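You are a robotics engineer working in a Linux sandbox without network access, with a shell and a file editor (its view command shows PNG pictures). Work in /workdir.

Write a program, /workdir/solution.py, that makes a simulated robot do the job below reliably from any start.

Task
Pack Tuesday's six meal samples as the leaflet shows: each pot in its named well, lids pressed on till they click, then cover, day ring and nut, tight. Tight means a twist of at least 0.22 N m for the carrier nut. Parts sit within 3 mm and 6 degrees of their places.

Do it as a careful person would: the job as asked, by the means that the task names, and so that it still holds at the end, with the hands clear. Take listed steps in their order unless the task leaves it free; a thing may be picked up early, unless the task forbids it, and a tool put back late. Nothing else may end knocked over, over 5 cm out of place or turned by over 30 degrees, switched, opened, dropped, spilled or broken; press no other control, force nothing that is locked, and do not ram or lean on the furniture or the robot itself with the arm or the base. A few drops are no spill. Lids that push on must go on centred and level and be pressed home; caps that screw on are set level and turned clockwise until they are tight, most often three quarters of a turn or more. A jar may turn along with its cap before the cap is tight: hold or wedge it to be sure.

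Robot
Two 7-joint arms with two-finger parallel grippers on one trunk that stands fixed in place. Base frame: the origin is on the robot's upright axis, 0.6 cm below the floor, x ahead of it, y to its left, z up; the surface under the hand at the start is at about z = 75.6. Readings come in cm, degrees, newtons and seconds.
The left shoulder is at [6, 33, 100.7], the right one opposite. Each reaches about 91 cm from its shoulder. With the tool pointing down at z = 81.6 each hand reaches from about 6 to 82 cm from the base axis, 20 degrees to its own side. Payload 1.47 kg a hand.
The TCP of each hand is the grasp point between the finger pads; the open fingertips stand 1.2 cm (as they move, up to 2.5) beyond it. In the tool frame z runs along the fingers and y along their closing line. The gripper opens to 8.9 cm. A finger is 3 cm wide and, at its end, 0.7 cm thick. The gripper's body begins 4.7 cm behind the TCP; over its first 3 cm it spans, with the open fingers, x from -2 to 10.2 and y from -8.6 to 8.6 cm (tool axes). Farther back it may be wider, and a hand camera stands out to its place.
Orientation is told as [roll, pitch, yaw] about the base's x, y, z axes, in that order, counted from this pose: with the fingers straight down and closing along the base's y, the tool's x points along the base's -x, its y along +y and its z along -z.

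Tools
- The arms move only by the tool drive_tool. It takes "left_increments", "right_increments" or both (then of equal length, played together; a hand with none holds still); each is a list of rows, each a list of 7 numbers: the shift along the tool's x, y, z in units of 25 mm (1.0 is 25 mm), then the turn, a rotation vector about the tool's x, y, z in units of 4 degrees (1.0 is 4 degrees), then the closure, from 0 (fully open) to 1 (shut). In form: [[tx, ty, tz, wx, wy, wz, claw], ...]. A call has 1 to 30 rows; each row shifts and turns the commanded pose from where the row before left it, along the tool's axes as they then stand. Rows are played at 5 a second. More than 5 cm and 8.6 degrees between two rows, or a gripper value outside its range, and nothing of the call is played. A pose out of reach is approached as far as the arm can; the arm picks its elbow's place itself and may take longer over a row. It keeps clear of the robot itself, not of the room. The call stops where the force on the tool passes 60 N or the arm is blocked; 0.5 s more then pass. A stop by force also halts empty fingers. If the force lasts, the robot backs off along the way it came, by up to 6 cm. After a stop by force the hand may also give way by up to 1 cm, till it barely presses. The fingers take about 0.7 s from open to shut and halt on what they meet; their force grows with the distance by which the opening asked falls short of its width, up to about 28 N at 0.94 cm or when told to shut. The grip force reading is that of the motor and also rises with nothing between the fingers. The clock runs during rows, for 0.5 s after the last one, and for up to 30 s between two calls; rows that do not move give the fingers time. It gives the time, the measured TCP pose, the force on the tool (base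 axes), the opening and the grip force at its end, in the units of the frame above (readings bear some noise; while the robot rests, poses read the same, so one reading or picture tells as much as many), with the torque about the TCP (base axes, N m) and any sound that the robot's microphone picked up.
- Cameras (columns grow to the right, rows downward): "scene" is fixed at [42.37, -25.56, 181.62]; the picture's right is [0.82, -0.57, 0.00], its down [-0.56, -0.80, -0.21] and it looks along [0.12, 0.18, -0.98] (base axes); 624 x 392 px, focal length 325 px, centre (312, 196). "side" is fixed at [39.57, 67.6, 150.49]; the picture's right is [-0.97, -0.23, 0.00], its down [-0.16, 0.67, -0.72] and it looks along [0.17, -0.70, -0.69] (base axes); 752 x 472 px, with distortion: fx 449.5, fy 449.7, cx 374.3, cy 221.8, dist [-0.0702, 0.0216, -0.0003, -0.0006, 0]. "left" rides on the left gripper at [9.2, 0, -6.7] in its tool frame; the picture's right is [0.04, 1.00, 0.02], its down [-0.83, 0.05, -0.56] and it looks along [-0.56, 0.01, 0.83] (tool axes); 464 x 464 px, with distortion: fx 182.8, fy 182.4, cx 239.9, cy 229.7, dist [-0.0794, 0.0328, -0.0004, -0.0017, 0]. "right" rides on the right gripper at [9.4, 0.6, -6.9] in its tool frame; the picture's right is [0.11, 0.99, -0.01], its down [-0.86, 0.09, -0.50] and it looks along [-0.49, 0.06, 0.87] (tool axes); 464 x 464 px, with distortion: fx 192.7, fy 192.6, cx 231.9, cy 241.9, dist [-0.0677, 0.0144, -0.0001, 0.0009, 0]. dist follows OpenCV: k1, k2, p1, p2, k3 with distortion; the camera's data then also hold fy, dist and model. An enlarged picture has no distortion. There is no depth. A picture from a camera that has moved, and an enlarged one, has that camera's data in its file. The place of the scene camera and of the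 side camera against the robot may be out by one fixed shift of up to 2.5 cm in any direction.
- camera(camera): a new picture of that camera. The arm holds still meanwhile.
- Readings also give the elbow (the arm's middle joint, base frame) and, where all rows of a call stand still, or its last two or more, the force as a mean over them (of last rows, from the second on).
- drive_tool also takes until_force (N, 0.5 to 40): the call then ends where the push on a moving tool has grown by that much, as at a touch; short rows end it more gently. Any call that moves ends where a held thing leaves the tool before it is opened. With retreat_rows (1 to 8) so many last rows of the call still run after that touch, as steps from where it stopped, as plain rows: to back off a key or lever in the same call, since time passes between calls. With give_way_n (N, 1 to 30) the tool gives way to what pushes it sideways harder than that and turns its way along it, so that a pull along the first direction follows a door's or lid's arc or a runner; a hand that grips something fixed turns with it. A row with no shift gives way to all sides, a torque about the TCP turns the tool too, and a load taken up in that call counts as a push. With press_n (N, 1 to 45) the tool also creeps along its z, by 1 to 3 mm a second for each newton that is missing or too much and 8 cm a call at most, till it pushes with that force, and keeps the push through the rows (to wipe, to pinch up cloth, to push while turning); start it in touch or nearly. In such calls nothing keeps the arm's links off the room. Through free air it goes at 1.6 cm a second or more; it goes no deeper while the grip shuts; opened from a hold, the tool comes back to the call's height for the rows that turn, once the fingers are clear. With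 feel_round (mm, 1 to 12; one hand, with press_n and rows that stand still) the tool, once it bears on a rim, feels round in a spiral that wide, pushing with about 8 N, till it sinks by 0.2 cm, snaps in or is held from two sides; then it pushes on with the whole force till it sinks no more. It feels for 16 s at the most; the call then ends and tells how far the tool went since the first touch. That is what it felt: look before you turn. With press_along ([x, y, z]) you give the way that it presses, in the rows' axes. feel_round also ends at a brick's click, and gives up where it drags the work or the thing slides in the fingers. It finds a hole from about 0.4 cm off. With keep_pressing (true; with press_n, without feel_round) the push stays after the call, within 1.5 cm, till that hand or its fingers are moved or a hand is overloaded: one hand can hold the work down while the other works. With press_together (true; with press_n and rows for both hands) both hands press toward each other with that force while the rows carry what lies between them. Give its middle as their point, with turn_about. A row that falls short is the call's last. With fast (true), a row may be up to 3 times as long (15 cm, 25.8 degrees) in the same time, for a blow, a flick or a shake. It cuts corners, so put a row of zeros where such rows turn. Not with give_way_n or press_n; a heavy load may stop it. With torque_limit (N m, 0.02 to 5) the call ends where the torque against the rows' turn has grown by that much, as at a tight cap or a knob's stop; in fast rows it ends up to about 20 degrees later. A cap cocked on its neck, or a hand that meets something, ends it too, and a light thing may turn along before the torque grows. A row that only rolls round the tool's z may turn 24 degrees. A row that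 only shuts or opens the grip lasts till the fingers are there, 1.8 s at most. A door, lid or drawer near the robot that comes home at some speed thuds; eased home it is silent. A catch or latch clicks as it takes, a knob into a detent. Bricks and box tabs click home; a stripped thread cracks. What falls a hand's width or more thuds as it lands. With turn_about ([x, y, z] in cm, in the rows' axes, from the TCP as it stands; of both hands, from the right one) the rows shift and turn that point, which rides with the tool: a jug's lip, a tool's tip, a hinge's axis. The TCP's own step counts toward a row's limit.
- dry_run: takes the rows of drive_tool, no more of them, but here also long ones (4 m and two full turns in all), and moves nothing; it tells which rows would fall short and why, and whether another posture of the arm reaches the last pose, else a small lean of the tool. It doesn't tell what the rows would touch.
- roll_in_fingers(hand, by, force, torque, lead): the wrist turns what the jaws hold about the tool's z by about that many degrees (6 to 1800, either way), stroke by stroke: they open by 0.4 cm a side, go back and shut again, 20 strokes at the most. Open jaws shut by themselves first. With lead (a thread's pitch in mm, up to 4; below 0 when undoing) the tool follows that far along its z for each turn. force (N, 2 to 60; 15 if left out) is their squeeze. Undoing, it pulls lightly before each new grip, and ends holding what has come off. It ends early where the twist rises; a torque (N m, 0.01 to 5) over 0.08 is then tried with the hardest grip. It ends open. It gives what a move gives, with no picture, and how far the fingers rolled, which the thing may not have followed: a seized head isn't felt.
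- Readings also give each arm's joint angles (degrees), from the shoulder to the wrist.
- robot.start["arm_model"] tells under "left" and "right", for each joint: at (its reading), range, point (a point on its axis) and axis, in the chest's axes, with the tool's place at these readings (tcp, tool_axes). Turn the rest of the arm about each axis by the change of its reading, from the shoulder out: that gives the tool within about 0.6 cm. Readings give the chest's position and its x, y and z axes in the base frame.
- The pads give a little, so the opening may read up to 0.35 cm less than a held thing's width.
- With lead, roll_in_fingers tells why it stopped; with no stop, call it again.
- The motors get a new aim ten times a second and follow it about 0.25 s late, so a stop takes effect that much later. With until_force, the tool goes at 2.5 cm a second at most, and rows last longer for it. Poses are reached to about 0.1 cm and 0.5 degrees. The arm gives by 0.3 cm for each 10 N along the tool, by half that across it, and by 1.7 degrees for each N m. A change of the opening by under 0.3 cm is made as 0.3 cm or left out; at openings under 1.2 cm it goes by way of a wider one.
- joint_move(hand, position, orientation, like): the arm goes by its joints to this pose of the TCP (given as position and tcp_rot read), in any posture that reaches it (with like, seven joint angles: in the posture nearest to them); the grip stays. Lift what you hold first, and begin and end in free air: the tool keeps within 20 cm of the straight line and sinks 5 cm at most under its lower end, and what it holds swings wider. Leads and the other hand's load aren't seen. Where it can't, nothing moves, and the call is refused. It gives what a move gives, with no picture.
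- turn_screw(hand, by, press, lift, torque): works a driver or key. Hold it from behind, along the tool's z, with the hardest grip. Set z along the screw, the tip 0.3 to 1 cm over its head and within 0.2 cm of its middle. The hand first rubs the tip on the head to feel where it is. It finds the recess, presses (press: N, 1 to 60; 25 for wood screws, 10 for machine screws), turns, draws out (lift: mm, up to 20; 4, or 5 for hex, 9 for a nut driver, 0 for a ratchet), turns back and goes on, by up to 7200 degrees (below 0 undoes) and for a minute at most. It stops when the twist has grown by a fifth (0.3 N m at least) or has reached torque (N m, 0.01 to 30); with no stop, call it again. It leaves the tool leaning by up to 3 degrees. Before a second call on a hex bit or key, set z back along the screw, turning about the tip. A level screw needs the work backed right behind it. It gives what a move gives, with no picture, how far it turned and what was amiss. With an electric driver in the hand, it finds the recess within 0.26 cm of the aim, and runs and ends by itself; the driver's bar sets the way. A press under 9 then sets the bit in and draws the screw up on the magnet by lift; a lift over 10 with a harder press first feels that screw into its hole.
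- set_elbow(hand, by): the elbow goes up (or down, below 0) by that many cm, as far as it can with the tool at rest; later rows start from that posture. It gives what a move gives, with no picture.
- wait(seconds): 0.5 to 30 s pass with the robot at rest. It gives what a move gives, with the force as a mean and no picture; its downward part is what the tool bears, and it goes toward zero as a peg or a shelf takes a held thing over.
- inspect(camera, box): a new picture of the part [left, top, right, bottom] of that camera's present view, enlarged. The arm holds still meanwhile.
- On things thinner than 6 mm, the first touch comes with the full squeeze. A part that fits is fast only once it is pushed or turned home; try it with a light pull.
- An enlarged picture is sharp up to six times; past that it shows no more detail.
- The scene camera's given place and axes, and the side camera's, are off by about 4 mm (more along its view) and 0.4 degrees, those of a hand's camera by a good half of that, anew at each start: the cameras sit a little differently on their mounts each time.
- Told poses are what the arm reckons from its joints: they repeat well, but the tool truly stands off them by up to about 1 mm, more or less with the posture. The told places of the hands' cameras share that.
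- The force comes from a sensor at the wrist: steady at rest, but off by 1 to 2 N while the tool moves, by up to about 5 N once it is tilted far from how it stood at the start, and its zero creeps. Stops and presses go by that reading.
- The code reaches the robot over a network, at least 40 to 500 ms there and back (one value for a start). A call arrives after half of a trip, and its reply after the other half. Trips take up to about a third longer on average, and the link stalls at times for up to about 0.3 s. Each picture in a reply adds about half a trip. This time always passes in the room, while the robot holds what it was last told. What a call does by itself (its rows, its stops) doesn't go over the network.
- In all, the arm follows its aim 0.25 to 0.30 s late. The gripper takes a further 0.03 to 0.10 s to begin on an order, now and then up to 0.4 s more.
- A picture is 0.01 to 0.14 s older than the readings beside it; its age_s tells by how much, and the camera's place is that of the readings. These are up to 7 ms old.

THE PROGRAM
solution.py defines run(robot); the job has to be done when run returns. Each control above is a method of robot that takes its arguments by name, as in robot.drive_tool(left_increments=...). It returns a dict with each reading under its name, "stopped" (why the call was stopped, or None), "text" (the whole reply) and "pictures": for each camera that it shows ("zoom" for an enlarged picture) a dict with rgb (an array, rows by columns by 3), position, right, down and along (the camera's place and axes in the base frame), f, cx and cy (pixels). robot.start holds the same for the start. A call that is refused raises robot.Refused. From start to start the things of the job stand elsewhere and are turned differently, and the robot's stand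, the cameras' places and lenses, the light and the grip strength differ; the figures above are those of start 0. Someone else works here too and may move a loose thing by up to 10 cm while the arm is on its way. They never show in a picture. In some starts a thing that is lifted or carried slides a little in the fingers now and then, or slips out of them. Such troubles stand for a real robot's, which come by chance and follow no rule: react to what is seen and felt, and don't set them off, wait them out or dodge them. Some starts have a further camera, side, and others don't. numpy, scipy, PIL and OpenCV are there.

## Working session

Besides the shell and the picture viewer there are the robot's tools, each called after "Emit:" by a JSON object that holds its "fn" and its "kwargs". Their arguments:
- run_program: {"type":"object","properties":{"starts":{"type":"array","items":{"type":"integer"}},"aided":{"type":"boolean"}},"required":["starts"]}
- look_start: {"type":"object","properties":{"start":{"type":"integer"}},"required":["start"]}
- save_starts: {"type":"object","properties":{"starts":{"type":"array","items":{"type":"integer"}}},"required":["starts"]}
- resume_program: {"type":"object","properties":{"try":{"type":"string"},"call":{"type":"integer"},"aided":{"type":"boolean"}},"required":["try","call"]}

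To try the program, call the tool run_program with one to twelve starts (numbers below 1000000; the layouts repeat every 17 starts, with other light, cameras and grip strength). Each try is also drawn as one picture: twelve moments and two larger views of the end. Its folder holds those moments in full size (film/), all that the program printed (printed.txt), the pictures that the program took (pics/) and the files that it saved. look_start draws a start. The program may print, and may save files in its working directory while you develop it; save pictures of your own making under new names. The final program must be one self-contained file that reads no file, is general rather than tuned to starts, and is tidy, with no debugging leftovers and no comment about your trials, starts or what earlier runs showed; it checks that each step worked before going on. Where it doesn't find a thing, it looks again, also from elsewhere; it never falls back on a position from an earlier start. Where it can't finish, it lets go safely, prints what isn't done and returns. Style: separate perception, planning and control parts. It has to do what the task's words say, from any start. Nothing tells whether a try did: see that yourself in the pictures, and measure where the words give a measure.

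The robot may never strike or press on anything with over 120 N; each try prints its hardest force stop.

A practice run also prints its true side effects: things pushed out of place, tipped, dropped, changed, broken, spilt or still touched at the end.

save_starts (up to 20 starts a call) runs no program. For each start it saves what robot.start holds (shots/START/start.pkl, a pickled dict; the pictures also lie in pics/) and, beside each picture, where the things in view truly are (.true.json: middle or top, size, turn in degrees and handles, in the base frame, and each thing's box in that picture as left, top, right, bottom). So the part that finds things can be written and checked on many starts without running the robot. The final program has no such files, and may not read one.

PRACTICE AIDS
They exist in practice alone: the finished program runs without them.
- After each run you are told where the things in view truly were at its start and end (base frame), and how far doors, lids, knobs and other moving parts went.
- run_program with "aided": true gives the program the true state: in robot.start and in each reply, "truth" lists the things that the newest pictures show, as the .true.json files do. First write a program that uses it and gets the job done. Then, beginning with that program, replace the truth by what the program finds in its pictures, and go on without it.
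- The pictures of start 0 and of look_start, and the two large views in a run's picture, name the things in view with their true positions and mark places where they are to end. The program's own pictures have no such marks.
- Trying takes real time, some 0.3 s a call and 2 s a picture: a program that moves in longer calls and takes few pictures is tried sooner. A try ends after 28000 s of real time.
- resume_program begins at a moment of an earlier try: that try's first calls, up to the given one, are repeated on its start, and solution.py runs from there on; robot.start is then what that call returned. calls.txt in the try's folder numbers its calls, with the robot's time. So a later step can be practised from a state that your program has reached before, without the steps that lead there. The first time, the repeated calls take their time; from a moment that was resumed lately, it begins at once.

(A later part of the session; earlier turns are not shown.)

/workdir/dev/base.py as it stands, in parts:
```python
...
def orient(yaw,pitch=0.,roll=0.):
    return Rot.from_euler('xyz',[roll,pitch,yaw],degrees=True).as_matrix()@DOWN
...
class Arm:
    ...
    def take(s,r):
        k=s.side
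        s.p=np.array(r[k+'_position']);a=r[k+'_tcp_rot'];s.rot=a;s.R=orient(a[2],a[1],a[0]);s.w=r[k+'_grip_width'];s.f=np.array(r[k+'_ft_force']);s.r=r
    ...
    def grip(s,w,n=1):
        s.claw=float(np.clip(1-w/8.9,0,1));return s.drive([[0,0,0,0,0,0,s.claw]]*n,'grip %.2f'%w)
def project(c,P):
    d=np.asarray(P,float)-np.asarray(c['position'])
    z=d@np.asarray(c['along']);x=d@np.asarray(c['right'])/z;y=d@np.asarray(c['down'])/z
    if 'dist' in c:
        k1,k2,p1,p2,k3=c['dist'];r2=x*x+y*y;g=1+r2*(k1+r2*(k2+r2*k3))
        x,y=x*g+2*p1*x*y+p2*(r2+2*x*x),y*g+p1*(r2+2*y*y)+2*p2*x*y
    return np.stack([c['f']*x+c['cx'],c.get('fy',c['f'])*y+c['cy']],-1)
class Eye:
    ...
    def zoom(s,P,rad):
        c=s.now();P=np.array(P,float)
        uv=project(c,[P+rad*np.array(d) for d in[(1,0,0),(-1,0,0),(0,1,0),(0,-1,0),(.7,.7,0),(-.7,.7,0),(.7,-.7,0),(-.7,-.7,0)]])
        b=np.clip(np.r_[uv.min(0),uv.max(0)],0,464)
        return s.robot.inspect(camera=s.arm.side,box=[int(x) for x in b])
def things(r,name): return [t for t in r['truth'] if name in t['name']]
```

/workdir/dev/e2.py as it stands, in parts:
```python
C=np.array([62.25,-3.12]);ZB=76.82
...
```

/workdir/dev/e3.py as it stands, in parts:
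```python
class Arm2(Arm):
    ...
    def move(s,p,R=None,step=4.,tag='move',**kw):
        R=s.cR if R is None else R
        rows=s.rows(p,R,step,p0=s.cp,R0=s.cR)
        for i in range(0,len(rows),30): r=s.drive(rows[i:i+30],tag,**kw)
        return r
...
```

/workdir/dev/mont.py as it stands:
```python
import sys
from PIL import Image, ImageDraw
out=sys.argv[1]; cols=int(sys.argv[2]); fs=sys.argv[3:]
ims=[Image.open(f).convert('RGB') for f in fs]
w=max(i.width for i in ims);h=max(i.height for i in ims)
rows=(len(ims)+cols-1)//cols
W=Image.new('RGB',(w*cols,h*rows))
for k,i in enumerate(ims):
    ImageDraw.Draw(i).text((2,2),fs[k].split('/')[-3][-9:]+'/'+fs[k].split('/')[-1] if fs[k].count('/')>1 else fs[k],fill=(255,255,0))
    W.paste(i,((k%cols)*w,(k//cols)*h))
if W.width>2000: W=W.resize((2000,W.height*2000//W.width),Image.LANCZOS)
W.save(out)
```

```bash
cd /workdir; ls runs; cat > dev/pp.sh <<'E'
sed -E 's/ q \[[^]]*\]//; s/ +/ /g; s/\[ /[/g; s/ \]/]/g; s/stopped in row ([0-9]+) \((left|right) hand\): the force on the tool changed by as much as was asked; the commanded pose now lies on the row.s line, as far along as the tool got/TOUCH \1/' "$@"
E
sh dev/pp.sh runs/*_start2/printed.txt | sed -E 's/ T \[[^]]*\]//' | cut -c1-400
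```

```text
002_start0
005_start0
006_start0
007_start2
007_start5
jm l 2.5 [45.05 42.99 99.98] err [0.05 -0.01 -0.02] [0.1 0.2 0.1] F [-0.1 0.1 0.5] w 8.88 0.1 
jm r 4.3 [44.98 -17.06 99.98] err [-0.02 -0.06 -0.02] [-0.2 -0.2 -0.1] F [0.1 0. -0.1] w 8.88 0.0 
--- stew
move l 5.8 [50.17 29.39 94.03] err [0.07 -0.01 0.03] [0.3 0.2 0.3] F [0. 0. 0.3] w 6.47 0.1 
move l 6.8 [50.14 29.34 86.91] err [0.04 -0.06 0.05] [0.2 0.2 0.1] F [0.2 -0.2 0.4] w 6.47 0.1 
move l 7.8 [46.92 31.36 85.83] err [0.02 -0.04 -0.03] [0.2 0. 0.1] F [0.1 -0.5 0.] w 6.47 0.0 
move l 9.1 [46.97 31.4 80.9] err [0.07 -0. 0.04] [0.2 0.2 0.1] F [0.3 -0.2 0.4] w 6.47 0.0 
grip 0.00 l 10.8 [46.94 31.4 80.9] err [0.04 -0. 0.04] [0.2 0.1 0.1] F [0.4 -0.3 0.3] w 4.85 28.1 
move l 11.7 [46.88 31.41 82.8] err [-0.02 0.01 -0.06] [0.2 0.2 0.1] F [0.4 -0.6 -0.9] w 4.85 28.3 
move l 13.3 [46.88 31.42 93.99] err [-0.02 0.02 -0.01] [0.2 0.2 0.1] F [0.2 -0.2 -1.5] w 4.85 28.3 
move l 14.8 [52.25 16.9 94.03] err [0.05 -0.09 0.03] [-0. -0.2 -0.1] F [0.2 -0.5 -1.1] w 4.85 27.6 
move l 16.2 [52.22 16.97 83.74] err [0.02 -0.02 0.04] [-0.1 -0.1 -0.1] F [-0.1 -0.2 -1.2] w 4.85 28.2 
seat 81.49537662379386
move l 19.0 [52.27 17.02 81.59] err [0.07 0.03 0.] [-0.1 -0. -0.1] F [-0.2 -0.2 0.] w 4.85 28.3 ["TOUCH 9"]
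grip 5.90 l 20.1 [52.15 16.98 81.58] err [-0.05 -0.01 -0.01] [-0.1 -0. -0.1] F [0. 0.2 0.1] w 5.88 0.0 
move l 21.7 [52.16 17. 94.05] err [-0.04 0.01 0.05] [-0.1 -0.1 -0.1] F [0. -0.2 0.1] w 5.88 0.0 
 TRUE [('stew samp', [52.2, 17.0, 79.5], 0, -160.0, [76.8, 82.3])]
--- lid
move l 24.4 [39.32 38.82 93.99] err [0.02 0.02 -0.01] [-0.2 -0.1 -0.2] F [0.4 0. 0.] w 7.15 0.0 
move l 25.7 [39.31 38.83 84.69] err [0.01 0.03 -0.05] [-0.3 0.1 -0.1] F [-0.2 -0.3 0.3] w 7.15 0.1 
move l 26.7 [39.3 38.82 83.7] err [0. 0.02 -0.04] [-0.2 0.1 -0.1] F [0.1 -0.2 0.3] w 7.15 0.1 
move l 27.9 [39.31 38.81 78.78] err [0.01 0.01 0.04] [-0.1 0.1 -0.1] F [-1.1 0.3 4.2] w 7.2 1.5 
grip 0.00 l 29.8 [39.52 38.9 79.12] err [0.22 0.1 0.38] [0.5 0.2 0.] F [-1.6 0.8 12.2] w 5.6 27.5 
move l 30.8 [39.27 38.81 80.7] err [-0.03 0.01 -0.04] [0.1 -0.1 0.] F [0. 0.2 -0.2] w 5.6 27.3 
move l 32.6 [39.28 38.8 93.9] err [-0.02 0. -0.1] [0. 0. 0.] F [0.4 -0.1 0.2] w 5.6 27.6 
move l 35.0 [52.17 16.94 93.92] err [-0.03 -0.05 -0.08] [0.1 0.2 -0.1] F [0. -0.2 -0.4] w 5.6 27.4 
move l 36.2 [52.23 16.94 85.81] err [0.03 -0.05 -0.07] [0.1 0. -0.2] F [0.4 -0.1 0.4] w 5.6 27.8 
rim at 84.88460944593986
move l 38.1 [52.18 16.95 85.35] err [-0.02 -0.04 0.] [0.2 0.2 -0.2] F [-0.1 -0.3 0.3] w 5.6 27.7 ["TOUCH 5"]
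 TRUE [('sample li', [51.9, 17.8, 83.1], 1, 132.0, [82.3, 83.9])]
push l 39.1 [52.2 16.93 85.34] err [0. -0.06 0.24] [0. 0.2 -0.2] F [-1.3 0.1 3.9] w 5.6 27.5 
push l 39.9 [52.22 17.01 85.01] err [0.02 0.02 0.16] [0. 0.2 -0.2] F [-0.8 -0.1 3.7] w 5.6 28.4 
push l 40.8 [52.24 17. 84.77] err [0.04 0.01 0.17] [0.2 0.2 -0.2] F [-0.4 0.3 3.2] w 5.6 27.9 
push l 41.6 [52.25 17. 84.77] err [0.05 0.01 0.42] [0.1 0.2 -0.2] F [-2.8 1.4 8.] w 5.6 27.8 
push l 42.4 [52.31 16.97 84.76] err [0.11 -0.02 0.66] [0.2 0.2 -0.2] F [-3.1 1.6 12.7] w 5.6 27.5 
push l 43.3 [52.33 16.94 84.74] err [0.13 -0.05 0.89] [0.2 0.2 -0.2] F [-4.6 1.9 16.3] w 5.6 27.9 
push l 44.1 [52.36 16.88 84.73] err [0.16 -0.11 1.13] [0.2 0.2 -0.2] F [-5.5 1.9 19.2] w 5.6 28.2 
push l 44.9 [52.37 16.88 84.72] err [0.17 -0.11 1.37] [0.2 0.2 -0.2] F [-6.5 2. 22.6] w 5.6 27.8 
push l 45.8 [52.4 16.87 84.64] err [0.2 -0.12 1.54] [0.2 0.2 -0.3] F [-6.4 1.7 20.9] w 5.6 27.7 
push l 46.6 [52.42 16.98 83.82] err [0.22 -0.01 0.97] [0.3 -0.2 -0.2] F [-3.8 2.2 15.3] w 5.53 26.2 
 TRUE [('sample li', [52.2, 17.7, 82.5], 23, 141.0, [80.3, 84.7])]
move l 47.6 [52.22 17.03 83.87] err [0.02 0.04 0.05] [0.1 0. -0.2] F [1.5 0.4 0.8] w 5.53 26.0 
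grip 6.40 l 48.6 [52.22 17.03 83.86] err [0.02 0.04 0.04] [0.2 0.1 -0.1] F [-0.2 0.1 -0.2] w 6.45 0.0 
move l 49.9 [52.16 16.98 94.04] err [-0.04 -0.01 0.04] [0.1 -0.1 -0.1] F [0.3 -0.1 -0.2] w 6.45 0.0 
 TRUE [('sample li', [52.0, 17.9, 82.5], 25, 141.0, [80.2, 84.8])]
move l 52.3 [44.93 43.02 100.08] err [-0.07 0.02 0.08] [-0. -0.1 0.2] F [-0.2 0.2 0.2] w 6.45 0.0 
--- peas
move r 54.0 [48.89 -5.02 94.01] err [-0.01 -0.02 0.01] [-0.1 -0.3 0.] F [0.3 0.1 0.3] w 6.47 0.1 
move r 55.0 [48.87 -5.02 86.91] err [-0.03 -0.02 0.05] [-0.1 -0.3 0.] F [-0.2 0. 0.5] w 6.47 0.0 
move r 56.0 [48.93 -5.07 85.84] err [0.03 -0.07 -0.02] [-0.1 -0.3 0.] F [0.1 -0.1 0.2] w 6.47 0.0 
move r 57.3 [48.9 -5.02 80.84] err [0. -0.02 -0.02] [-0.2 -0.2 0.1] F [0.1 0. 0.4] w 6.47 0.0 
grip 0.00 r 59.0 [48.88 -5.03 80.81] err [-0.02 -0.03 -0.05] [-0.2 -0.1 0.1] F [0.2 0. 0.3] w 4.85 27.9 
move r 59.9 [48.89 -5.15 82.74] err [-0.01 -0.15 -0.12] [-0.2 -0.1 0.] F [0.2 -0.2 -1.1] w 4.85 27.8 
move r 61.5 [48.89 -5.05 93.98] err [-0.01 -0.05 -0.02] [-0.2 -0.1 0.1] F [0.2 -0.1 -1.3] w 4.85 27.5 
move r 62.9 [52.87 10.23 93.91] err [-0.04 -0.01 -0.09] [-0.4 -0.1 0.1] F [0.2 0. -0.8] w 4.85 27.7 
move r 64.1 [52.91 10.23 83.73] err [0. -0.01 0.03] [-0.2 -0.3 0.1] F [-0.1 0.4 -0.5] w 4.85 27.8 
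seat 81.49537662379386
move r 66.7 [52.97 10.24 81.5] err [0.06 0. 0.4] [-0.2 -0.1 0.1] F [-0.7 -1.2 5.3] w 4.85 28.1 
grip 5.90 r 68.2 [52.96 10.25 81.5] err [0.05 0.01 0.4] [-0.2 -0.2 0.1] F [0. 0. 0.2] w 5.88 0.1 
move r 69.6 [52.81 10.27 93.91] err [-0.1 0.03 -0.09] [-0.1 -0.1 0.1] F [0.3 0.2 -0.4] w 5.88 0.1 
 TRUE [('peas samp', [53.0, 10.3, 79.5], 0, -22.0, [76.8, 82.3])]
--- lid
move r 72.7 [39.95 -13.78 94.] err [0.05 0.02 -0.] [-0.2 -0.1 -0.1] F [0.1 0.1 0.] w 7.15 0.0 
move r 74.1 [39.92 -13.79 84.74] err [0.02 0.01 -0.] [-0.2 -0.1 -0.1] F [0.1 0. 0.3] w 7.15 0.0 
move r 75.3 [39.96 -13.74 83.78] err [0.06 0.06 0.04] [-0.2 -0.1 -0.1] F [0. 0. 0.2] w 7.15 0.1 
move r 76.7 [39.91 -13.78 78.71] err [0.01 0.02 -0.03] [-0.2 -0.1 -0.1] F [0. 0. 0.3] w 7.15 0.0 
grip 0.00 r 78.4 [39.98 -13.78 78.74] err [0.08 0.02 -0.] [-0.2 -0.1 -0.1] F [0.1 0. 0.3] w 5.6 27.8 
move r 79.3 [39.95 -13.85 80.69] err [0.05 -0.05 -0.05] [-0.2 -0.1 -0.1] F [0.2 -0.2 -0.2] w 5.6 27.8 
move r 81.1 [39.93 -13.75 93.98] err [0.03 0.05 -0.02] [-0.2 -0.1 -0.1] F [0.2 -0.1 -0.2] w 5.6 27.4 
move r 84.1 [52.83 10.2 94.05] err [-0.08 -0.04 0.05] [-0.2 -0.3 0.] F [0.3 -0.1 0.4] w 5.6 27.5 
move r 86.1 [52.83 10.15 85.87] err [-0.08 -0.09 -0.01] [-0.2 -0.3 0.] F [0.1 0. 0.1] w 5.6 28.3 
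rim at 84.88460944593986
move r 90.0 [52.95 10.23 84.] err [0.04 -0.01 0.] [-0.2 -0.2 0.] F [0. 0.2 0.7] w 5.6 27.6 ["TOUCH 15"]
 TRUE [('sample li', [52.9, 10.2, 82.1], 0, 132.0, [81.3, 82.9])]
grip 6.40 r 91.1 [52.94 10.22 83.99] err [0.03 -0.02 -0.01] [-0.2 -0.2 0.] F [-0.1 0.2 0.2] w 6.4 0.0 
move r 92.8 [52.83 10.19 87.73] err [-0.08 -0.05 -0.15] [-0.2 -0.2 0.] F [0. 0.1 0.2] w 6.4 0.1 
grip 0.00 r 95.0 [52.9 10.18 87.84] err [-0.01 -0.06 -0.04] [-0.2 -0.2 -0.1] F [0. 0.1 0.1] w 0.0 20.8 
move r 98.7 [52.84 10.17 85.31] err [-0.07 -0.07 0.] [-0.2 -0.2 -0.1] F [0. 0.2 1.] w 0.0 21.4 ["TOUCH 15"]
push r 99.5 [52.88 10.22 85.28] err [-0.03 -0.02 0.22] [-0.1 -0.3 0.] F [-0.4 -0.4 4.5] w 0.0 22.0 
push r 100.4 [52.93 10.25 85.16] err [0.02 0.01 0.35] [-0.1 -0.3 0.] F [-1.5 -1.8 6.5] w 0.0 21.3 ['heard: snap']
push r 101.2 [52.93 10.24 85.15] err [0.02 0. 0.59] [-0. -0.5 0.] F [-0.8 -1. 8.5] w 0.0 21.6 
push r 102.1 [52.94 10.25 85.14] err [0.03 0.01 0.83] [-0. -0.5 0.] F [-2.2 -2.6 12.7] w 0.0 22.3 
push r 102.9 [52.96 10.26 85.14] err [0.05 0.02 1.08] [-0. -0.6 0.] F [-3.3 -3.9 15.5] w 0.0 21.8 
push r 103.8 [53. 10.28 85.17] err [0.09 0.04 1.36] [-0. -0.6 0.] F [-4.4 -5.2 19.3] w 0.0 22.3 
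push r 104.6 [53.06 10.35 85.15] err [0.15 0.11 1.59] [-0. -0.7 0.] F [-5.2 -5.9 22.] w 0.0 21.9 
push r 105.4 [53.08 10.35 85.15] err [0.17 0.11 1.84] [0. -0.8 -0.] F [-6. -6.7 26.1] w 0.0 22.4 
push r 106.3 [53.13 10.38 85.15] err [0.22 0.14 2.09] [0. -0.9 -0.] F [-6.7 -7.4 28.7] w 0.0 21.8 
push r 107.1 [53.16 10.41 85.14] err [0.25 0.17 2.33] [0.1 -1. -0.1] F [-6.9 -8.5 32.3] w 0.0 22.3 
 TRUE [('sample li', [53.3, 10.5, 82.0], 0, 132.0, [81.2, 82.8])]
move r 108.7 [52.87 10.24 94.01] err [-0.04 0. 0.01] [-0.2 -0.3 -0.1] F [0.1 0. 0.6] w 0.0 20.6 
 TRUE [('sample li', [53.0, 10.3, 82.0], 0, 132.0, [81.2, 82.8])]
move r 111.3 [44.89 -17.02 100.01] err [-0.11 -0.02 0.01] [0.1 -0.2 -0.] F [0.1 0. 0.4] w 0.0 20.7 
--- cover
move l 112.9 [59.68 35.15 94.01] err [-0.02 -0.05 0.01] [0.1 0.1 -0.2] F [0.2 0.5 0.6] w 4.72 0.0 
move l 114.2 [59.66 35.17 85.27] err [-0.04 -0.03 0.03] [0. 0. -0.2] F [0.2 0. 0.4] w 4.72 0.0 
move l 115.3 [60.52 34.82 84.26] err [0.02 -0.08 0.02] [0. 0. -0.2] F [0.2 0.1 -0.2] w 4.72 0.0 
move l 116.5 [60.49 34.82 79.29] err [-0.01 -0.08 0.05] [0. 0. -0.2] F [-0.1 0. 0.4] w 4.72 0.0 
grip 0.00 l 117.8 [60.45 34.82 79.27] err [-0.05 -0.08 0.03] [0. 0. -0.2] F [0.1 0. 0.5] w 3.15 28.3 
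move l 118.8 [60.49 34.81 81.31] err [-0.01 -0.09 0.07] [0. 0. -0.2] F [0.1 -0.3 -0.4] w 3.15 27.7 
move l 120.6 [60.43 34.82 94.02] err [-0.07 -0.08 0.02] [0. 0.1 -0.2] F [-0.1 -0.1 -1.4] w 3.15 27.9 
move l 122.6 [46.54 12.95 93.93] err [-0.16 -0.05 -0.07] [0.3 0.1 -0.2] F [0. -0.1 -1.] w 3.12 28.0 
move l 123.5 [46.63 13.01 91.32] err [-0.07 0.01 -0.02] [0.2 -0. -0.2] F [0.1 0.1 -0.8] w 3.12 27.8 
top 90.53703064625543 seat 85.91207528911255
move l 125.5 [46.73 13.01 90.43] err [0.03 0.01 0.] [0.2 -0.3 -0.1] F [1.2 0.3 -0.5] w 3.12 27.7 ["TOUCH 6"]
 TRUE [('carrier c', [46.7, 13.0, 88.1], 1, 85.0, [87.2, 89.1])]
grip 4.17 l 126.7 [46.6 13. 90.43] err [-0.1 0. 0.] [0.2 -0.3 -0.1] F [0.3 0.1 0.2] w 4.15 0.1 
move l 127.6 [46.58 12.99 94.06] err [-0.12 -0.01 0.06] [0.2 -0.1 -0.2] F [-0.2 -0.1 0.2] w 4.15 0.0 
move l 130.1 [44.98 43.09 100.02] err [-0.02 0.09 0.02] [-0. -0.1 -0.1] F [0.2 0.1 0.1] w 4.15 0.1 
--- ring
move r 131.7 [57.59 -12.22 93.9] err [-0.11 -0.02 -0.1] [-0.3 0.1 -0.1] F [0.1 0.1 -0.4] w 6.53 0.1 
move r 132.9 [57.68 -12.22 84.76] err [-0.02 -0.02 0.1] [-0.2 -0.1 -0.1] F [0. 0.2 0.1] w 6.53 0.2 
move r 134.0 [57.66 -12.21 83.71] err [-0.04 -0.01 0.05] [-0.2 -0.1 -0.1] F [0. 0.1 0.2] w 6.53 0.1 
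move r 135.2 [57.63 -12.21 78.71] err [-0.07 -0.01 0.05] [-0.2 0. -0.1] F [-0.1 0.2 0.2] w 6.53 0.0 
grip 0.00 r 136.8 [57.64 -12.24 78.7] err [-0.06 -0.04 0.04] [-0.2 0. -0.1] F [0.1 0.3 0.3] w 4.92 28.4 
move r 138.4 [57.64 -12.22 80.74] err [-0.06 -0.02 0.08] [-0.2 0. -0.1] F [0.1 0.3 -0.2] w 4.92 28.2 
move r 140.2 [57.61 -12.18 93.98] err [-0.09 0.02 -0.02] [-0.3 0.1 -0.1] F [0.3 0.1 -0.7] w 4.92 27.9 
move r 143.0 [46.67 13. 94.06] err [-0.03 -0. 0.06] [-0. -0.4 -0.2] F [0. 0.2 0.] w 4.92 28.0 
move r 144.0 [46.71 12.98 90.69] err [0.01 -0.02 -0.07] [-0.2 -0.3 -0.2] F [0.1 0.1 -0.2] w 4.92 28.0 
top 89.9570730523653 seat 87.10488555236529
move r 146.2 [46.73 12.97 89.73] err [0.03 -0.03 0.] [0.1 -0.5 -0.2] F [0.5 0.6 -0.2] w 4.92 27.7 ["TOUCH 7"]
 TRUE [('tuesday r', [46.8, 13.0, 87.7], 1, -147.0, [87.1, 88.3])]
grip 5.90 r 147.4 [46.74 12.97 89.74] err [0.04 -0.03 0.01] [0.1 -0. -0.2] F [-0.2 0.2 0.1] w 5.92 0.1 
move r 148.4 [46.63 12.97 94.06] err [-0.07 -0.03 0.06] [0.1 -0. -0.2] F [0. 0.1 -0.2] w 5.92 0.0 
--- nut
move r 150.4 [60.94 -6.21 94.12] err [-0.06 -0.01 0.12] [0.2 -0. 0.1] F [-0.6 0.9 0.5] w 4.8 0.0 
move r 151.7 [60.93 -6.15 85.02] err [-0.07 0.05 0.18] [0. -0.4 0.2] F [-2. 0.7 1.7] w 4.8 0.1 
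move r 153.5 [60.98 -6.24 83.91] err [-0.02 -0.04 0.07] [0. -0.1 0.1] F [0.1 0.1 0.2] w 4.8 0.0 
move r 154.9 [60.92 -6.2 78.9] err [-0.08 0. 0.06] [0. -0.1 0.1] F [0. 0.3 0.5] w 4.8 0.2 
grip 0.00 r 155.9 [60.92 -6.21 78.87] err [-0.08 -0.01 0.03] [0. -0.1 0.1] F [-0.1 0.3 0.3] w 3.15 28.1 
move r 156.9 [60.93 -6.17 80.88] err [-0.07 0.03 0.04] [0. -0.1 0.1] F [-0.1 0.2 -0.1] w 3.15 28.1 
move r 158.7 [60.89 -6.2 93.99] err [-0.11 0. -0.01] [0. 0. 0.1] F [0.2 0.3 -0.2] w 3.15 27.9 
move r 161.3 [46.69 12.96 94.] err [-0.01 -0.04 0.] [-0.1 0. -0.1] F [0. 0.1 -0.1] w 3.15 27.7 
move r 162.9 [46.74 12.96 90.91] err [0.04 -0.04 -0.03] [-0.1 0. -0.1] F [-0.2 0.4 -0.1] w 3.15 27.7 
top 90.13527267879434 seat 88.49603160736575
move r 165.6 [46.68 13. 89.22] err [-0.02 0. 0.] [-0.1 0. -0.1] F [0.3 0.3 0.6] w 3.15 27.8 ["TOUCH 9"]
 TRUE [('carrier n', [46.7, 13.0, 87.3], 0, 151.0, [86.4, 88.2])]
turn r 169.4 [46.71 12.94 89.14] err [0.01 -0.06 -0.08] [0. 0.1 -0.3] F [-1.4 -2.4 3.9] w 3.15 27.7 
 TRUE [('sample ca', [46.7, 13.0, 81.5], 0, -84.0, [75.6, 87.4]), ('carrier c', [46.8, 13.0, 83.7], 0, 83.0, [82.8, 84.6]), ('carrier n', [46.7, 13.0, 87.3], 0, -29.0, [86.4, 88.2])]
roll r 219.4 [46.84 12.89 88.83] err [0.13 -0.05 -0.31] [-0.1 0.3 -0.6] F [0.3 0.1 0.3] w 4.72 0.1 ['fingers rolled: 720.0', 'strokes: 5']
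 TRUE [('sample ca', [46.8, 12.9, 81.5], 0, -85.0, [75.6, 87.4]), ('carrier c', [46.8, 12.9, 83.7], 0, 83.0, [82.8, 84.6]), ('carrier n', [46.8, 12.9, 87.0], 0, -30.0, [86.1, 87.9])]
roll r 270.0 [46.88 12.89 88.5] err [0.04 0. -0.33] [-0.2 0.2 -0.5] F [0.3 0.5 0.3] w 4.72 0.0 ['fingers rolled: 720.0', 'strokes: 5']
 TRUE [('sample ca', [46.8, 12.9, 81.5], 0, -85.0, [75.6, 87.4]), ('carrier c', [46.8, 13.0, 83.7], 0, 83.0, [82.8, 84.6]), ('carrier n', [46.8, 12.9, 86.8], 0, -29.0, [85.9, 87.7])]
roll r 318.4 [46.8 13.01 88.28] err [-0.08 0.12 -0.22] [1.1 0. 90.3] F [0.2 0.3 0.2] w 4.65 0.1 ['fingers rolled: 422.0', 'strokes: 5', 'stopped: the twist at the wrist rose to the torque asked for']
 TRUE [('sample ca', [46.8, 13.0, 81.5], 0, 132.0, [75.6, 87.4]), ('carrier c', [46.8, 13.0, 83.7], 0, -61.0, [82.8, 84.6]), ('carrier n', [46.8, 13.0, 86.7], 0, -136.0, [85.8, 87.6])]
move r 319.9 [46.87 13.04 94.44] err [0.07 0.03 0.16] [0.3 -0.1 0.1] F [0.6 0.5 0.4] w 0.0 22.2 ['stopped in row 2 (right hand): the held thing left the tool; the commanded pose is now the measured one']
```

```bash
cd /workdir; sh dev/pp.sh runs/007_start5/printed.txt | sed -E "s/ T \[[^]]*\]//; s/'stops so far[^']*',?//" | grep -nE -B1 "^---|heard|stopped|TRUE \[\(|grip 0.00" | grep -v "^--$" | cut -c1-330 | head -60
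```

```text
2-jm r 4.7 [45.04 -21.67 99.93] err [0.04 -0.07 -0.07] [0.1 0.1 0.1] F [-0.2 -0.1 0.3] w 8.88 0.1 
3:--- mash
7-move l 9.8 [43.05 23.63 79.63] err [-0.05 0.03 -0.06] [0. 0. 0.2] F [0.1 0. 0.4] w 6.88 0.1 
8:grip 0.00 l 11.4 [43.06 23.62 79.67] err [-0.04 0.02 -0.02] [0. 0. 0.2] F [0.2 0. 0.] w 5.2 28.2 
16-move l 22.7 [46.11 1.31 93.94] err [-0.01 0.02 -0.06] [-0.1 -0.1 -0.1] F [0.1 -0.1 0.2] w 6.28 0.0 
17: TRUE [('mash samp', [46.1, 1.3, 79.7], 0, -73.0, [76.8, 82.7])]
18:--- lid
22-move l 30.2 [34.49 30.89 77.15] err [-0.01 -0.01 -0.01] [-0.2 0.2 0.1] F [-0.1 -0.1 2.6] w 7.59 0.7 
23:grip 0.00 l 32.0 [34.52 30.94 77.46] err [0.02 0.04 0.3] [0.4 0.4 0.1] F [-2.5 3. 11.7] w 6.0 27.8 
29-move l 41.8 [46.21 1.39 84.56] err [0.09 0.1 0.] [-0.1 -0.1 -0.1] F [0. 0.2 0.3] w 6.0 27.7 ["TOUCH 3"]
30: TRUE [('sample li', [46.2, 1.4, 82.5], 0, 61.0, [81.6, 83.3])]
35-push l 46.1 [46.47 1.24 84.5] err [0.35 -0.05 1.19] [-0.3 -0.5 -0.1] F [-3.2 3.4 19.6] w 6.0 28.2 
36:push l 47.0 [46.54 1.22 84.39] err [0.42 -0.07 1.33] [-0.4 -0.7 -0.1] F [-2.7 3.5 20.9] w 6.0 28.3 ['heard: snap']
40-push l 50.4 [46.62 1.09 83.54] err [0.5 -0.2 1.48] [-0.4 -0.9 -0.2] F [-2. 2.7 22.7] w 6.0 28.1 
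41: TRUE [('sample li', [46.5, 1.1, 82.3], 0, 61.0, [81.5, 83.2])]
44-move l 54.5 [46.16 1.27 94.03] err [0.04 -0.02 0.03] [-0.1 -0.2 -0.1] F [0.2 0.1 0.] w 6.81 0.1 
45: TRUE [('sample li', [46.0, 1.4, 82.3], 0, 61.0, [81.5, 83.2])]
46-move l 57.8 [44.99 38.39 99.91] err [-0.01 -0.01 -0.09] [-0.3 0. -0.1] F [-0.2 0.4 0.] w 6.81 0.1 
47:--- carrots
51-move r 64.3 [46.28 -9.25 79.67] err [-0.02 0.05 -0.02] [-0.1 0.2 0.2] F [0.1 0.1 -0.2] w 6.88 0.1 
52:grip 0.00 r 65.9 [46.29 -9.33 79.67] err [-0.01 -0.03 -0.02] [-0.1 0.2 0.2] F [0.2 0.2 -0.2] w 5.2 28.0 
60-move r 76.0 [40.57 5.93 94.] err [-0.08 -0.11 0.] [-0.1 0. 0.1] F [0.2 0.1 -0.3] w 6.33 0.1 
61: TRUE [('carrots s', [40.6, 6.0, 79.7], 0, -105.0, [76.8, 82.7])]
62:--- lid
66-move r 81.8 [40.74 -19.63 77.15] err [0.04 -0.03 -0.01] [0.1 0.1 0.1] F [0.2 -0.1 -0.1] w 7.64 0.0 
67:grip 0.00 r 83.6 [40.72 -19.63 77.15] err [0.02 -0.03 -0.01] [0.1 0.1 0.1] F [0. 0. 0.2] w 5.96 27.1 
73-move r 91.2 [40.57 5.99 84.23] err [-0.08 -0.05 0.] [0. 0.1 0.3] F [0.3 0.1 0.1] w 5.96 27.5 ["TOUCH 5"]
74: TRUE [('sample li', [40.6, 6.0, 82.5], 0, 46.0, [81.6, 83.3])]
76-move r 93.2 [40.54 5.93 86.6] err [-0.11 -0.11 -0.05] [0. 0.1 0.2] F [0.1 0. -0.2] w 6.76 0.0 
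77:grip 0.00 r 94.6 [40.55 5.96 86.64] err [-0.1 -0.08 -0.01] [0.1 0.1 0.2] F [0. 0.1 -0.3] w 0.0 22.1 
81-push r 99.3 [40.68 6.1 85.7] err [0.03 0.06 0.73] [0.2 -0.2 0.2] F [-1.1 -2.6 11.6] w 0.0 21.5 
82:push r 100.1 [40.76 6.16 85.6] err [0.11 0.12 0.88] [0.3 -0.2 0.3] F [-1.6 -2.5 15.1] w 0.0 22.2 ['heard: snap']
88-push r 105.2 [41.01 6.48 85.58] err [0.36 0.44 2.36] [0.8 -0.9 0.3] F [-4.3 -7.7 39.] w 0.0 22.2 
89: TRUE [('sample li', [41.0, 6.5, 82.3], 0, 46.0, [81.5, 83.2])]
92-move r 109.2 [45.01 -21.64 99.97] err [0.01 -0.04 -0.03] [0.3 -0.1 0.2] F [0. 0. -0.6] w 0.0 21.8 
93:--- cover
97-move l 115.8 [56.32 31.31 77.75] err [0.02 -0.09 0.03] [-0.2 -0. -0.1] F [0. -0.1 -0.1] w 4.99 0.0 
98:grip 0.00 l 117.1 [56.3 31.3 77.75] err [0. -0.1 0.03] [-0.2 -0. -0.1] F [-0.1 0. 0.2] w 3.36 28.2 
104-move l 124.8 [47.55 8.27 89.8] err [0.05 -0.13 0.] [-0.3 -0.2 0.] F [-0.4 0.2 0.8] w 3.36 28.2 ["TOUCH 6"]
105: TRUE [('carrier c', [47.6, 8.3, 87.6], 0, 60.0, [86.6, 88.6])]
108-move l 129.5 [44.96 38.38 99.92] err [-0.04 -0.02 -0.08] [-0.4 -0.1 0.] F [-0.3 0.3 0.3] w 4.37 0.0 
109:--- ring
113-move r 134.6 [56.08 -16.65 77.05] err [0.08 0.05 -0.04] [0.1 -0.1 0.1] F [0. 0.2 -0.4] w 6.92 0.0 
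114:grip 0.00 r 136.2 [56.07 -16.64 77.06] err [0.07 0.06 -0.03] [0.2 -0.2 0.1] F [0.1 0. -0.4] w 5.2 27.4 
120-move r 144.2 [47.42 8.41 88.89] err [-0.08 0.01 0.] [0.1 -0.2 0.3] F [0.1 -0.2 0.2] w 5.2 28.0 ["TOUCH 7"]
121: TRUE [('tuesday r', [47.5, 8.3, 87.0], 0, -2.0, [86.4, 87.7])]
123-move r 146.4 [47.43 8.34 93.98] err [-0.07 -0.06 -0.02] [0.1 -0.2 0.4] F [0.4 -0.1 -0.7] w 6.28 0.0 
124:--- nut
125-move r 148.6 [64.93 -10.48 94.03] err [0.03 0.02 0.03] [0.2 -0. 0.3] F [0.3 0.4 -0.5] w 4.99 0.0 
126:move r 150.1 [65.22 -9.93 86.85] err [0.32 0.57 3.53] [0.9 -3. 0.2] F [-12.6 -4.7 5.7] w 5.75 0.1 [ 'stopped in row 3 (right hand): the force on the tool passed its limit at 184 N (the readings are from after the stop); the commanded pose is now the measured one']
127-move r 151.8 [65.71 -9.76 86.22] err [0.81 0.74 3.9] [2.4 -6.7 -0.1] F [-25. -6.7 49.6] w 5.47 5.2 []
128:move r 152.7 [65.68 -9.72 86.1] err [0.78 0.78 8.78] [3. -8.8 -0.3] F [-5. -1. 3.6] w 6.6 1.3 [ 'stopped in row 2 (right hand): the force on the tool passed its limit at 76 N (the readings are from after the stop); the commanded pose is now the measured one']
129:grip 0.00 r 158.3 [66.1 -9.56 86.57] err [0.42 0.16 0.47] [-0.1 1.1 -0.] F [1.4 0.7 5.9] w 3.29 18.1 []
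130:move r 159.6 [66.37 -9.53 86.11] err [1.47 0.97 6.79] [1.6 -6.3 -0.1] F [-6.5 -2.8 6.] w 3.4 16.5 [ 'stopped in row 2 (right hand): the force on the tool passed its limit at 79 N (the readings are from after the stop); the commanded pose is now the measured one']
138- TRUE []
139:roll r 173.3 [47.48 8.51 83.81] err [0. 0. 0.] [0. 0. 0.] F [-0.2 0.5 -0.5] w 3.08 19.0 [ 'fingers rolled: 0.0', 'strokes: 0', 'stopped: the jaws are shut, and hold nothing']
140- TRUE []
141:roll r 175.5 [47.48 8.51 83.81] err [0. 0. 0.] [0.1 0.1 -0.] F [0.1 0.1 -0.3] w 3.08 18.8 [ 'fingers rolled: 0.0', 'strokes: 0', 'stopped: the jaws are shut, and hold nothing']
142- TRUE []
143:roll r 177.8 [47.48 8.51 83.81] err [0. 0. 0.] [0. 0. 0.] F [0.1 0.3 -0.3] w 3.08 19.9 [ 'fingers rolled: 0.0', 'strokes: 0', 'stopped: the jaws are shut, and hold nothing']
```

View /workdir/runs/007_start5/film.png

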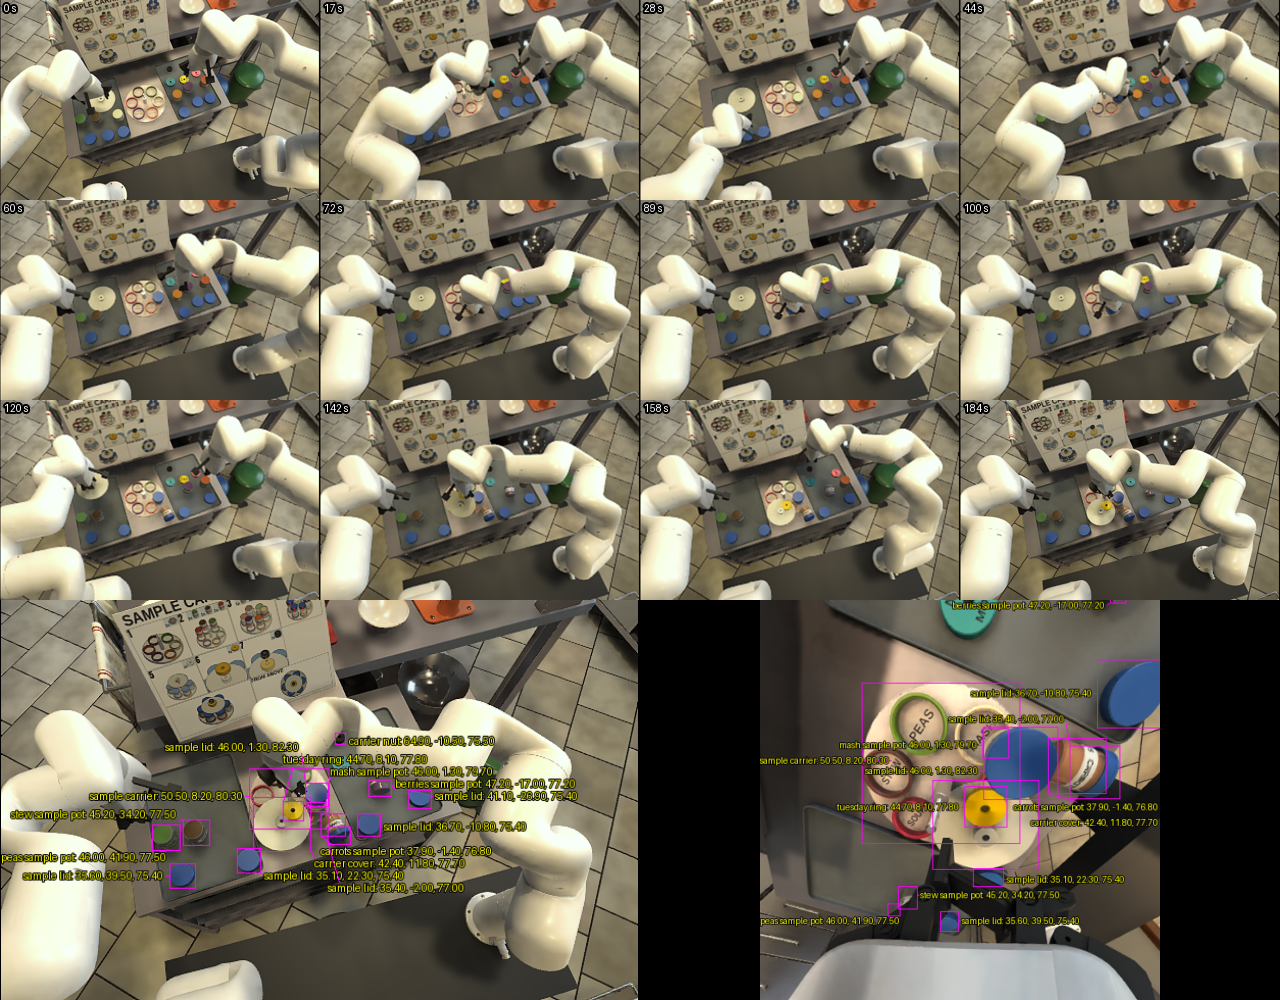

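```bash
cd /workdir; sh dev/pp.sh runs/007_start5/printed.txt | sed -E "s/ T \[[^]]*\]//" | sed -n '9,16p;53,60p' | cut -c1-200; F=($(ls runs/007_start5/pics/*zoom.png)); echo ${#F[@]};  python3 dev/mont.py out/m2.png 3 ${F[1]} ${F[2]} ${F[3]} ${F[6]} ${F[13]} ${F[14]}
```

```text
move l 12.2 [43.07 23.62 81.65] err [-0.03 0.02 -0.04] [0. 0. 0.1] F [0.2 0. -0.6] w 5.2 27.3 
move l 14.2 [43. 23.65 94.] err [-0.1 0.05 -0.] [0. 0. 0.2] F [-0.1 0.2 -0.6] w 5.2 28.0 
move l 16.6 [46.13 1.24 93.98] err [0.01 -0.05 -0.02] [0.1 -0.1 -0.2] F [-0.2 -0.2 -0.8] w 5.2 27.7 
move l 17.9 [46.13 1.26 82.51] err [0.01 -0.03 0.] [0. -0.1 -0.2] F [0. 0. -0.2] w 5.2 27.8 
seat 80.30871697508212
move l 19.8 [46.19 1.24 81.9] err [0.07 -0.05 0.] [0. -0.1 -0.1] F [0.2 0.2 0.2] w 5.2 27.1 ["TOUCH 6"]
grip 6.30 l 21.2 [46.1 1.31 81.9] err [-0.02 0.02 0.] [-0.1 -0.1 -0.1] F [0. 0.1 0.3] w 6.28 0.1 
move l 22.7 [46.11 1.31 93.94] err [-0.01 0.02 -0.06] [-0.1 -0.1 -0.1] F [0.1 -0.1 0.2] w 6.28 0.0 
move r 66.8 [46.26 -9.3 81.63] err [-0.04 0. -0.06] [-0.1 0.2 0.2] F [0. -0.1 -0.7] w 5.2 27.9 
move r 68.6 [46.32 -9.34 93.97] err [0.02 -0.04 -0.03] [-0.1 0.2 0.2] F [0.4 0.1 -0.8] w 5.2 27.9 
move r 70.4 [40.57 6.01 93.93] err [-0.08 -0.03 -0.07] [-0. 0.2 0.2] F [0.2 -0.1 -0.9] w 5.2 27.3 
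move r 71.7 [40.58 6.01 82.5] err [-0.07 -0.03 -0.01] [0. 0.1 0.2] F [-0.1 0.3 -0.4] w 5.15 27.0 
seat 80.30871697508212
move r 73.5 [40.69 6.02 81.87] err [0.04 -0.02 0.] [-0.2 -0. 0.1] F [0.3 -0.1 -0.2] w 5.15 26.5 ["TOUCH 6"]
grip 6.30 r 74.5 [40.59 6.01 81.88] err [-0.06 -0.03 0.01] [-0.2 -0. 0.1] F [0.2 -0.2 -0.2] w 6.33 0.1 
move r 76.0 [40.57 5.93 94.] err [-0.08 -0.11 0.] [-0.1 0. 0.1] F [0.2 0.1 -0.3] w 6.33 0.1 
43
```

View /workdir/out/m2.png

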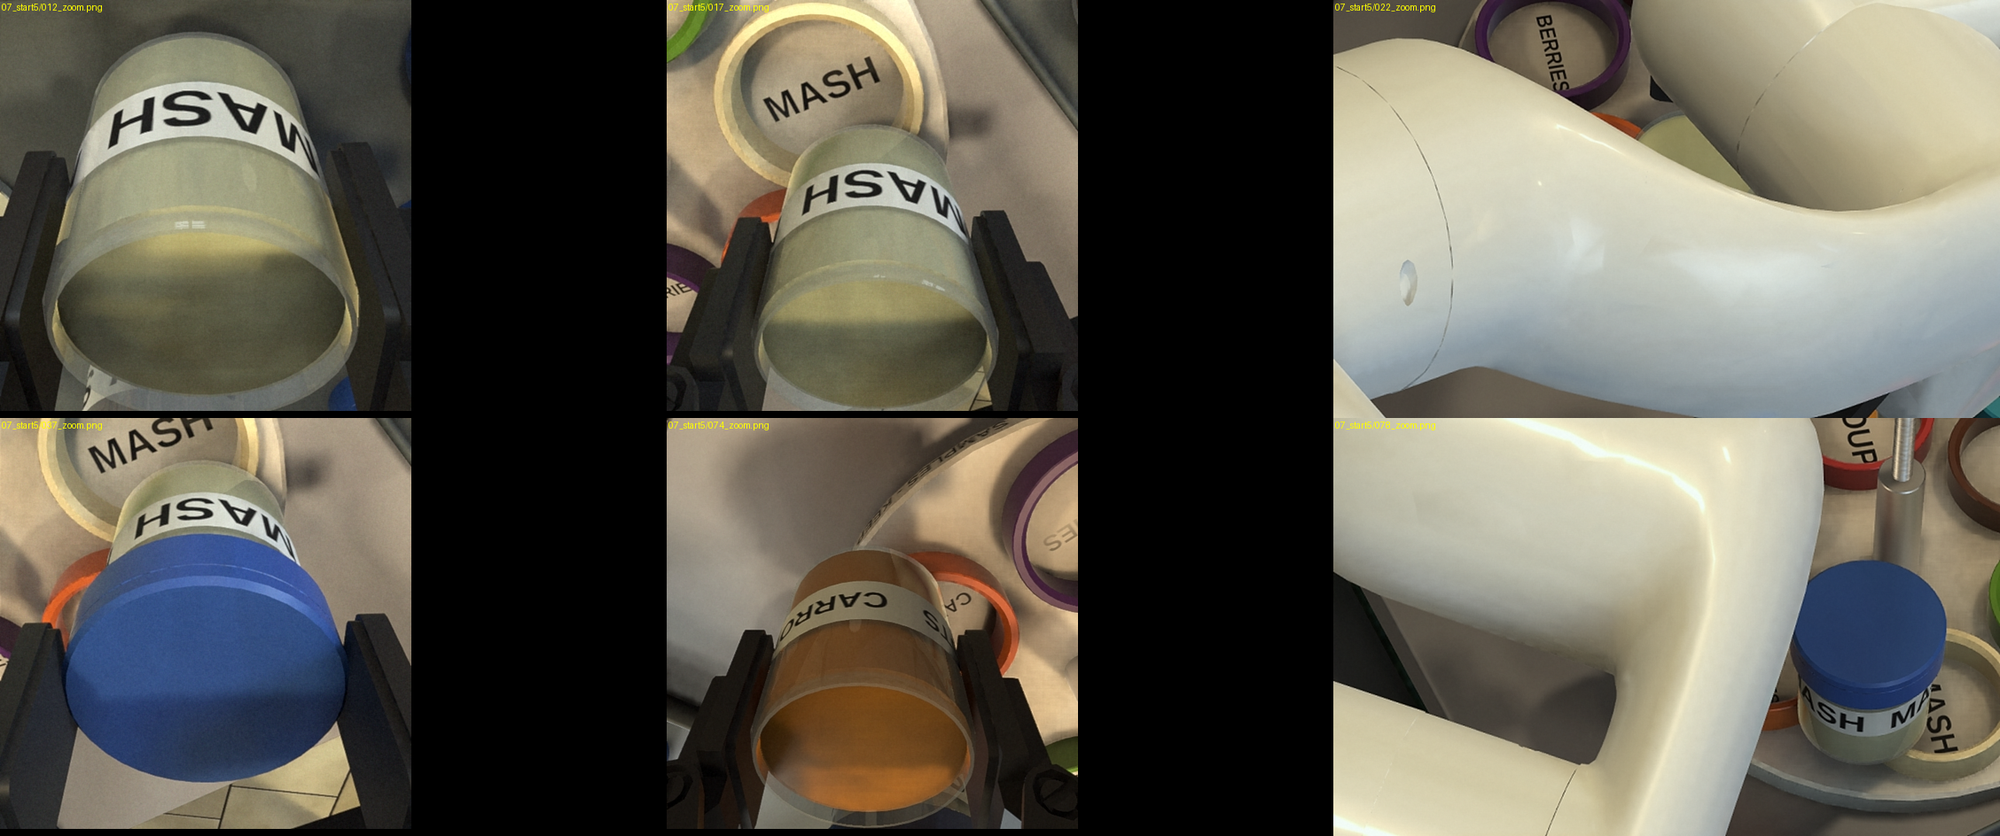

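```bash
cd /workdir; sed -n '/^class Arm2/,/^def run/p' dev/e3.py | head -n -1 > dev/arm2.py; cat > dev/e4.py <<'E'
Arm2.show=lambda s,tag='':None
def run(robot):
    A={1:Arm2(robot,'left'),-1:Arm2(robot,'right')};E={k:Eye(robot,a) for k,a in A.items()}
    T=robot.start;ct=things(T,'sample carrier')[0];K=ct['size'][0]/22.4;C=np.array(ct['centre']);C[2]=ct['foot_top_z'][0]+2
    D=[];detail=abs(C[0]-55.7)<.2 and abs(C[1]-1.1)<.2
    def keep(tag,r,sg=None):
        D.append(dict(tag=tag,sg=sg,pic=list(r['pictures'].values())[0],truth=r['truth'],**(dict(p=A[sg].p,R=A[sg].R,w=A[sg].w) if sg else {})))
    def park(sg): A[sg].move([36,sg*42,100],orient(70*sg))
    for sg,a in A.items():
        a.take(robot.joint_move(hand=a.side,position=[36,sg*42,100],orientation=[0,0,70*sg],like=[-15,-30,0,138,0,70,-125]));a.cp=np.array([36,sg*42,100.]);a.cR=orient(70*sg)
    for cam in('scene','side'):
        for tag,c,h in(('table',C,(24,46,0)),('leaf',C+[32,0,20],(12,24,14))):
            p=T['pictures'][cam];uv=project(p,[c+np.array(h)*[i,j,i] for i in(-1,1) for j in(-1,1)]);H,W=p['rgb'].shape[:2]
            keep(cam+tag,robot.inspect(camera=cam,box=[int(x) for x in np.clip(np.r_[uv.min(0),uv.max(0)],0,[W,H,W,H])]))
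    def view(sg,P,psi,tilt,dist,rad,tag,beta=15):
        a=A[sg];S=np.array([6,33*sg,100.7]);az=np.degrees(np.arctan2(P[1]-S[1],P[0]-S[0]));R=orient(az+psi*sg,-tilt)
        b=np.radians(beta);p=P-R@(E[sg].off+dist*np.array([-np.sin(b),0,np.cos(b)]))
        while True:
            F=p-24.7*R[:,2]-S;h=F@R[:,2]
            if np.hypot(np.sqrt(F@F-h*h)-7.6,h)<62:break
            p[:2]-=(p-S)[:2]/np.linalg.norm((p-S)[:2])*.5
        a.move(p,R);keep(tag,E[sg].zoom(P,rad),sg)
    for sg in(1,-1):
        mine=[t for t in T['truth'] if (t['centre'][1]-C[1])*sg>5];M=np.mean([t['centre'] for t in mine if 'pot' in t['name']],0)+[2,0,0]
        view(sg,M,50,0,36,20,'tray',10)
        for psi,tilt in((35,22),(100,0),(165,-10)):view(sg,C,psi,tilt,28,13,'carrier')
        if detail:
            for n in('pot','lid','cover','ring','nut'):
                for t in [t for t in mine if n in t['name']][:1]:
                    P=np.array(t['centre']);r=t['size'][0]/2+1.2+(n=='pot')
                    for psi,beta,dist in((30,42,26),(130,36,24),(80,5,20)):view(sg,P,psi,0,dist,r,n,beta)
            for psi,t in((25,20),(25,5)):view(sg,C+[22,sg*20,8],psi,t,36,14,'stand',35)
        park(sg)
    if detail:
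        A[1].move([45,15,98],orient(90));A[-1].move([45,-8,107],orient(-90,25));A[-1].move([45,-8,100],orient(-90,80))
        for w in(8.9,6,3):
            A[1].grip(w);keep('grip',robot.camera(camera='right'),1)
        A[1].move([45,15,98],orient(180));keep('grip',robot.camera(camera='right'),1)
    pickle.dump(dict(start=T,D=D),open('data.pkl','wb'))
E
cat dev/base.py dev/arm2.py dev/e4.py > solution.py
```

```text
(no output)
```

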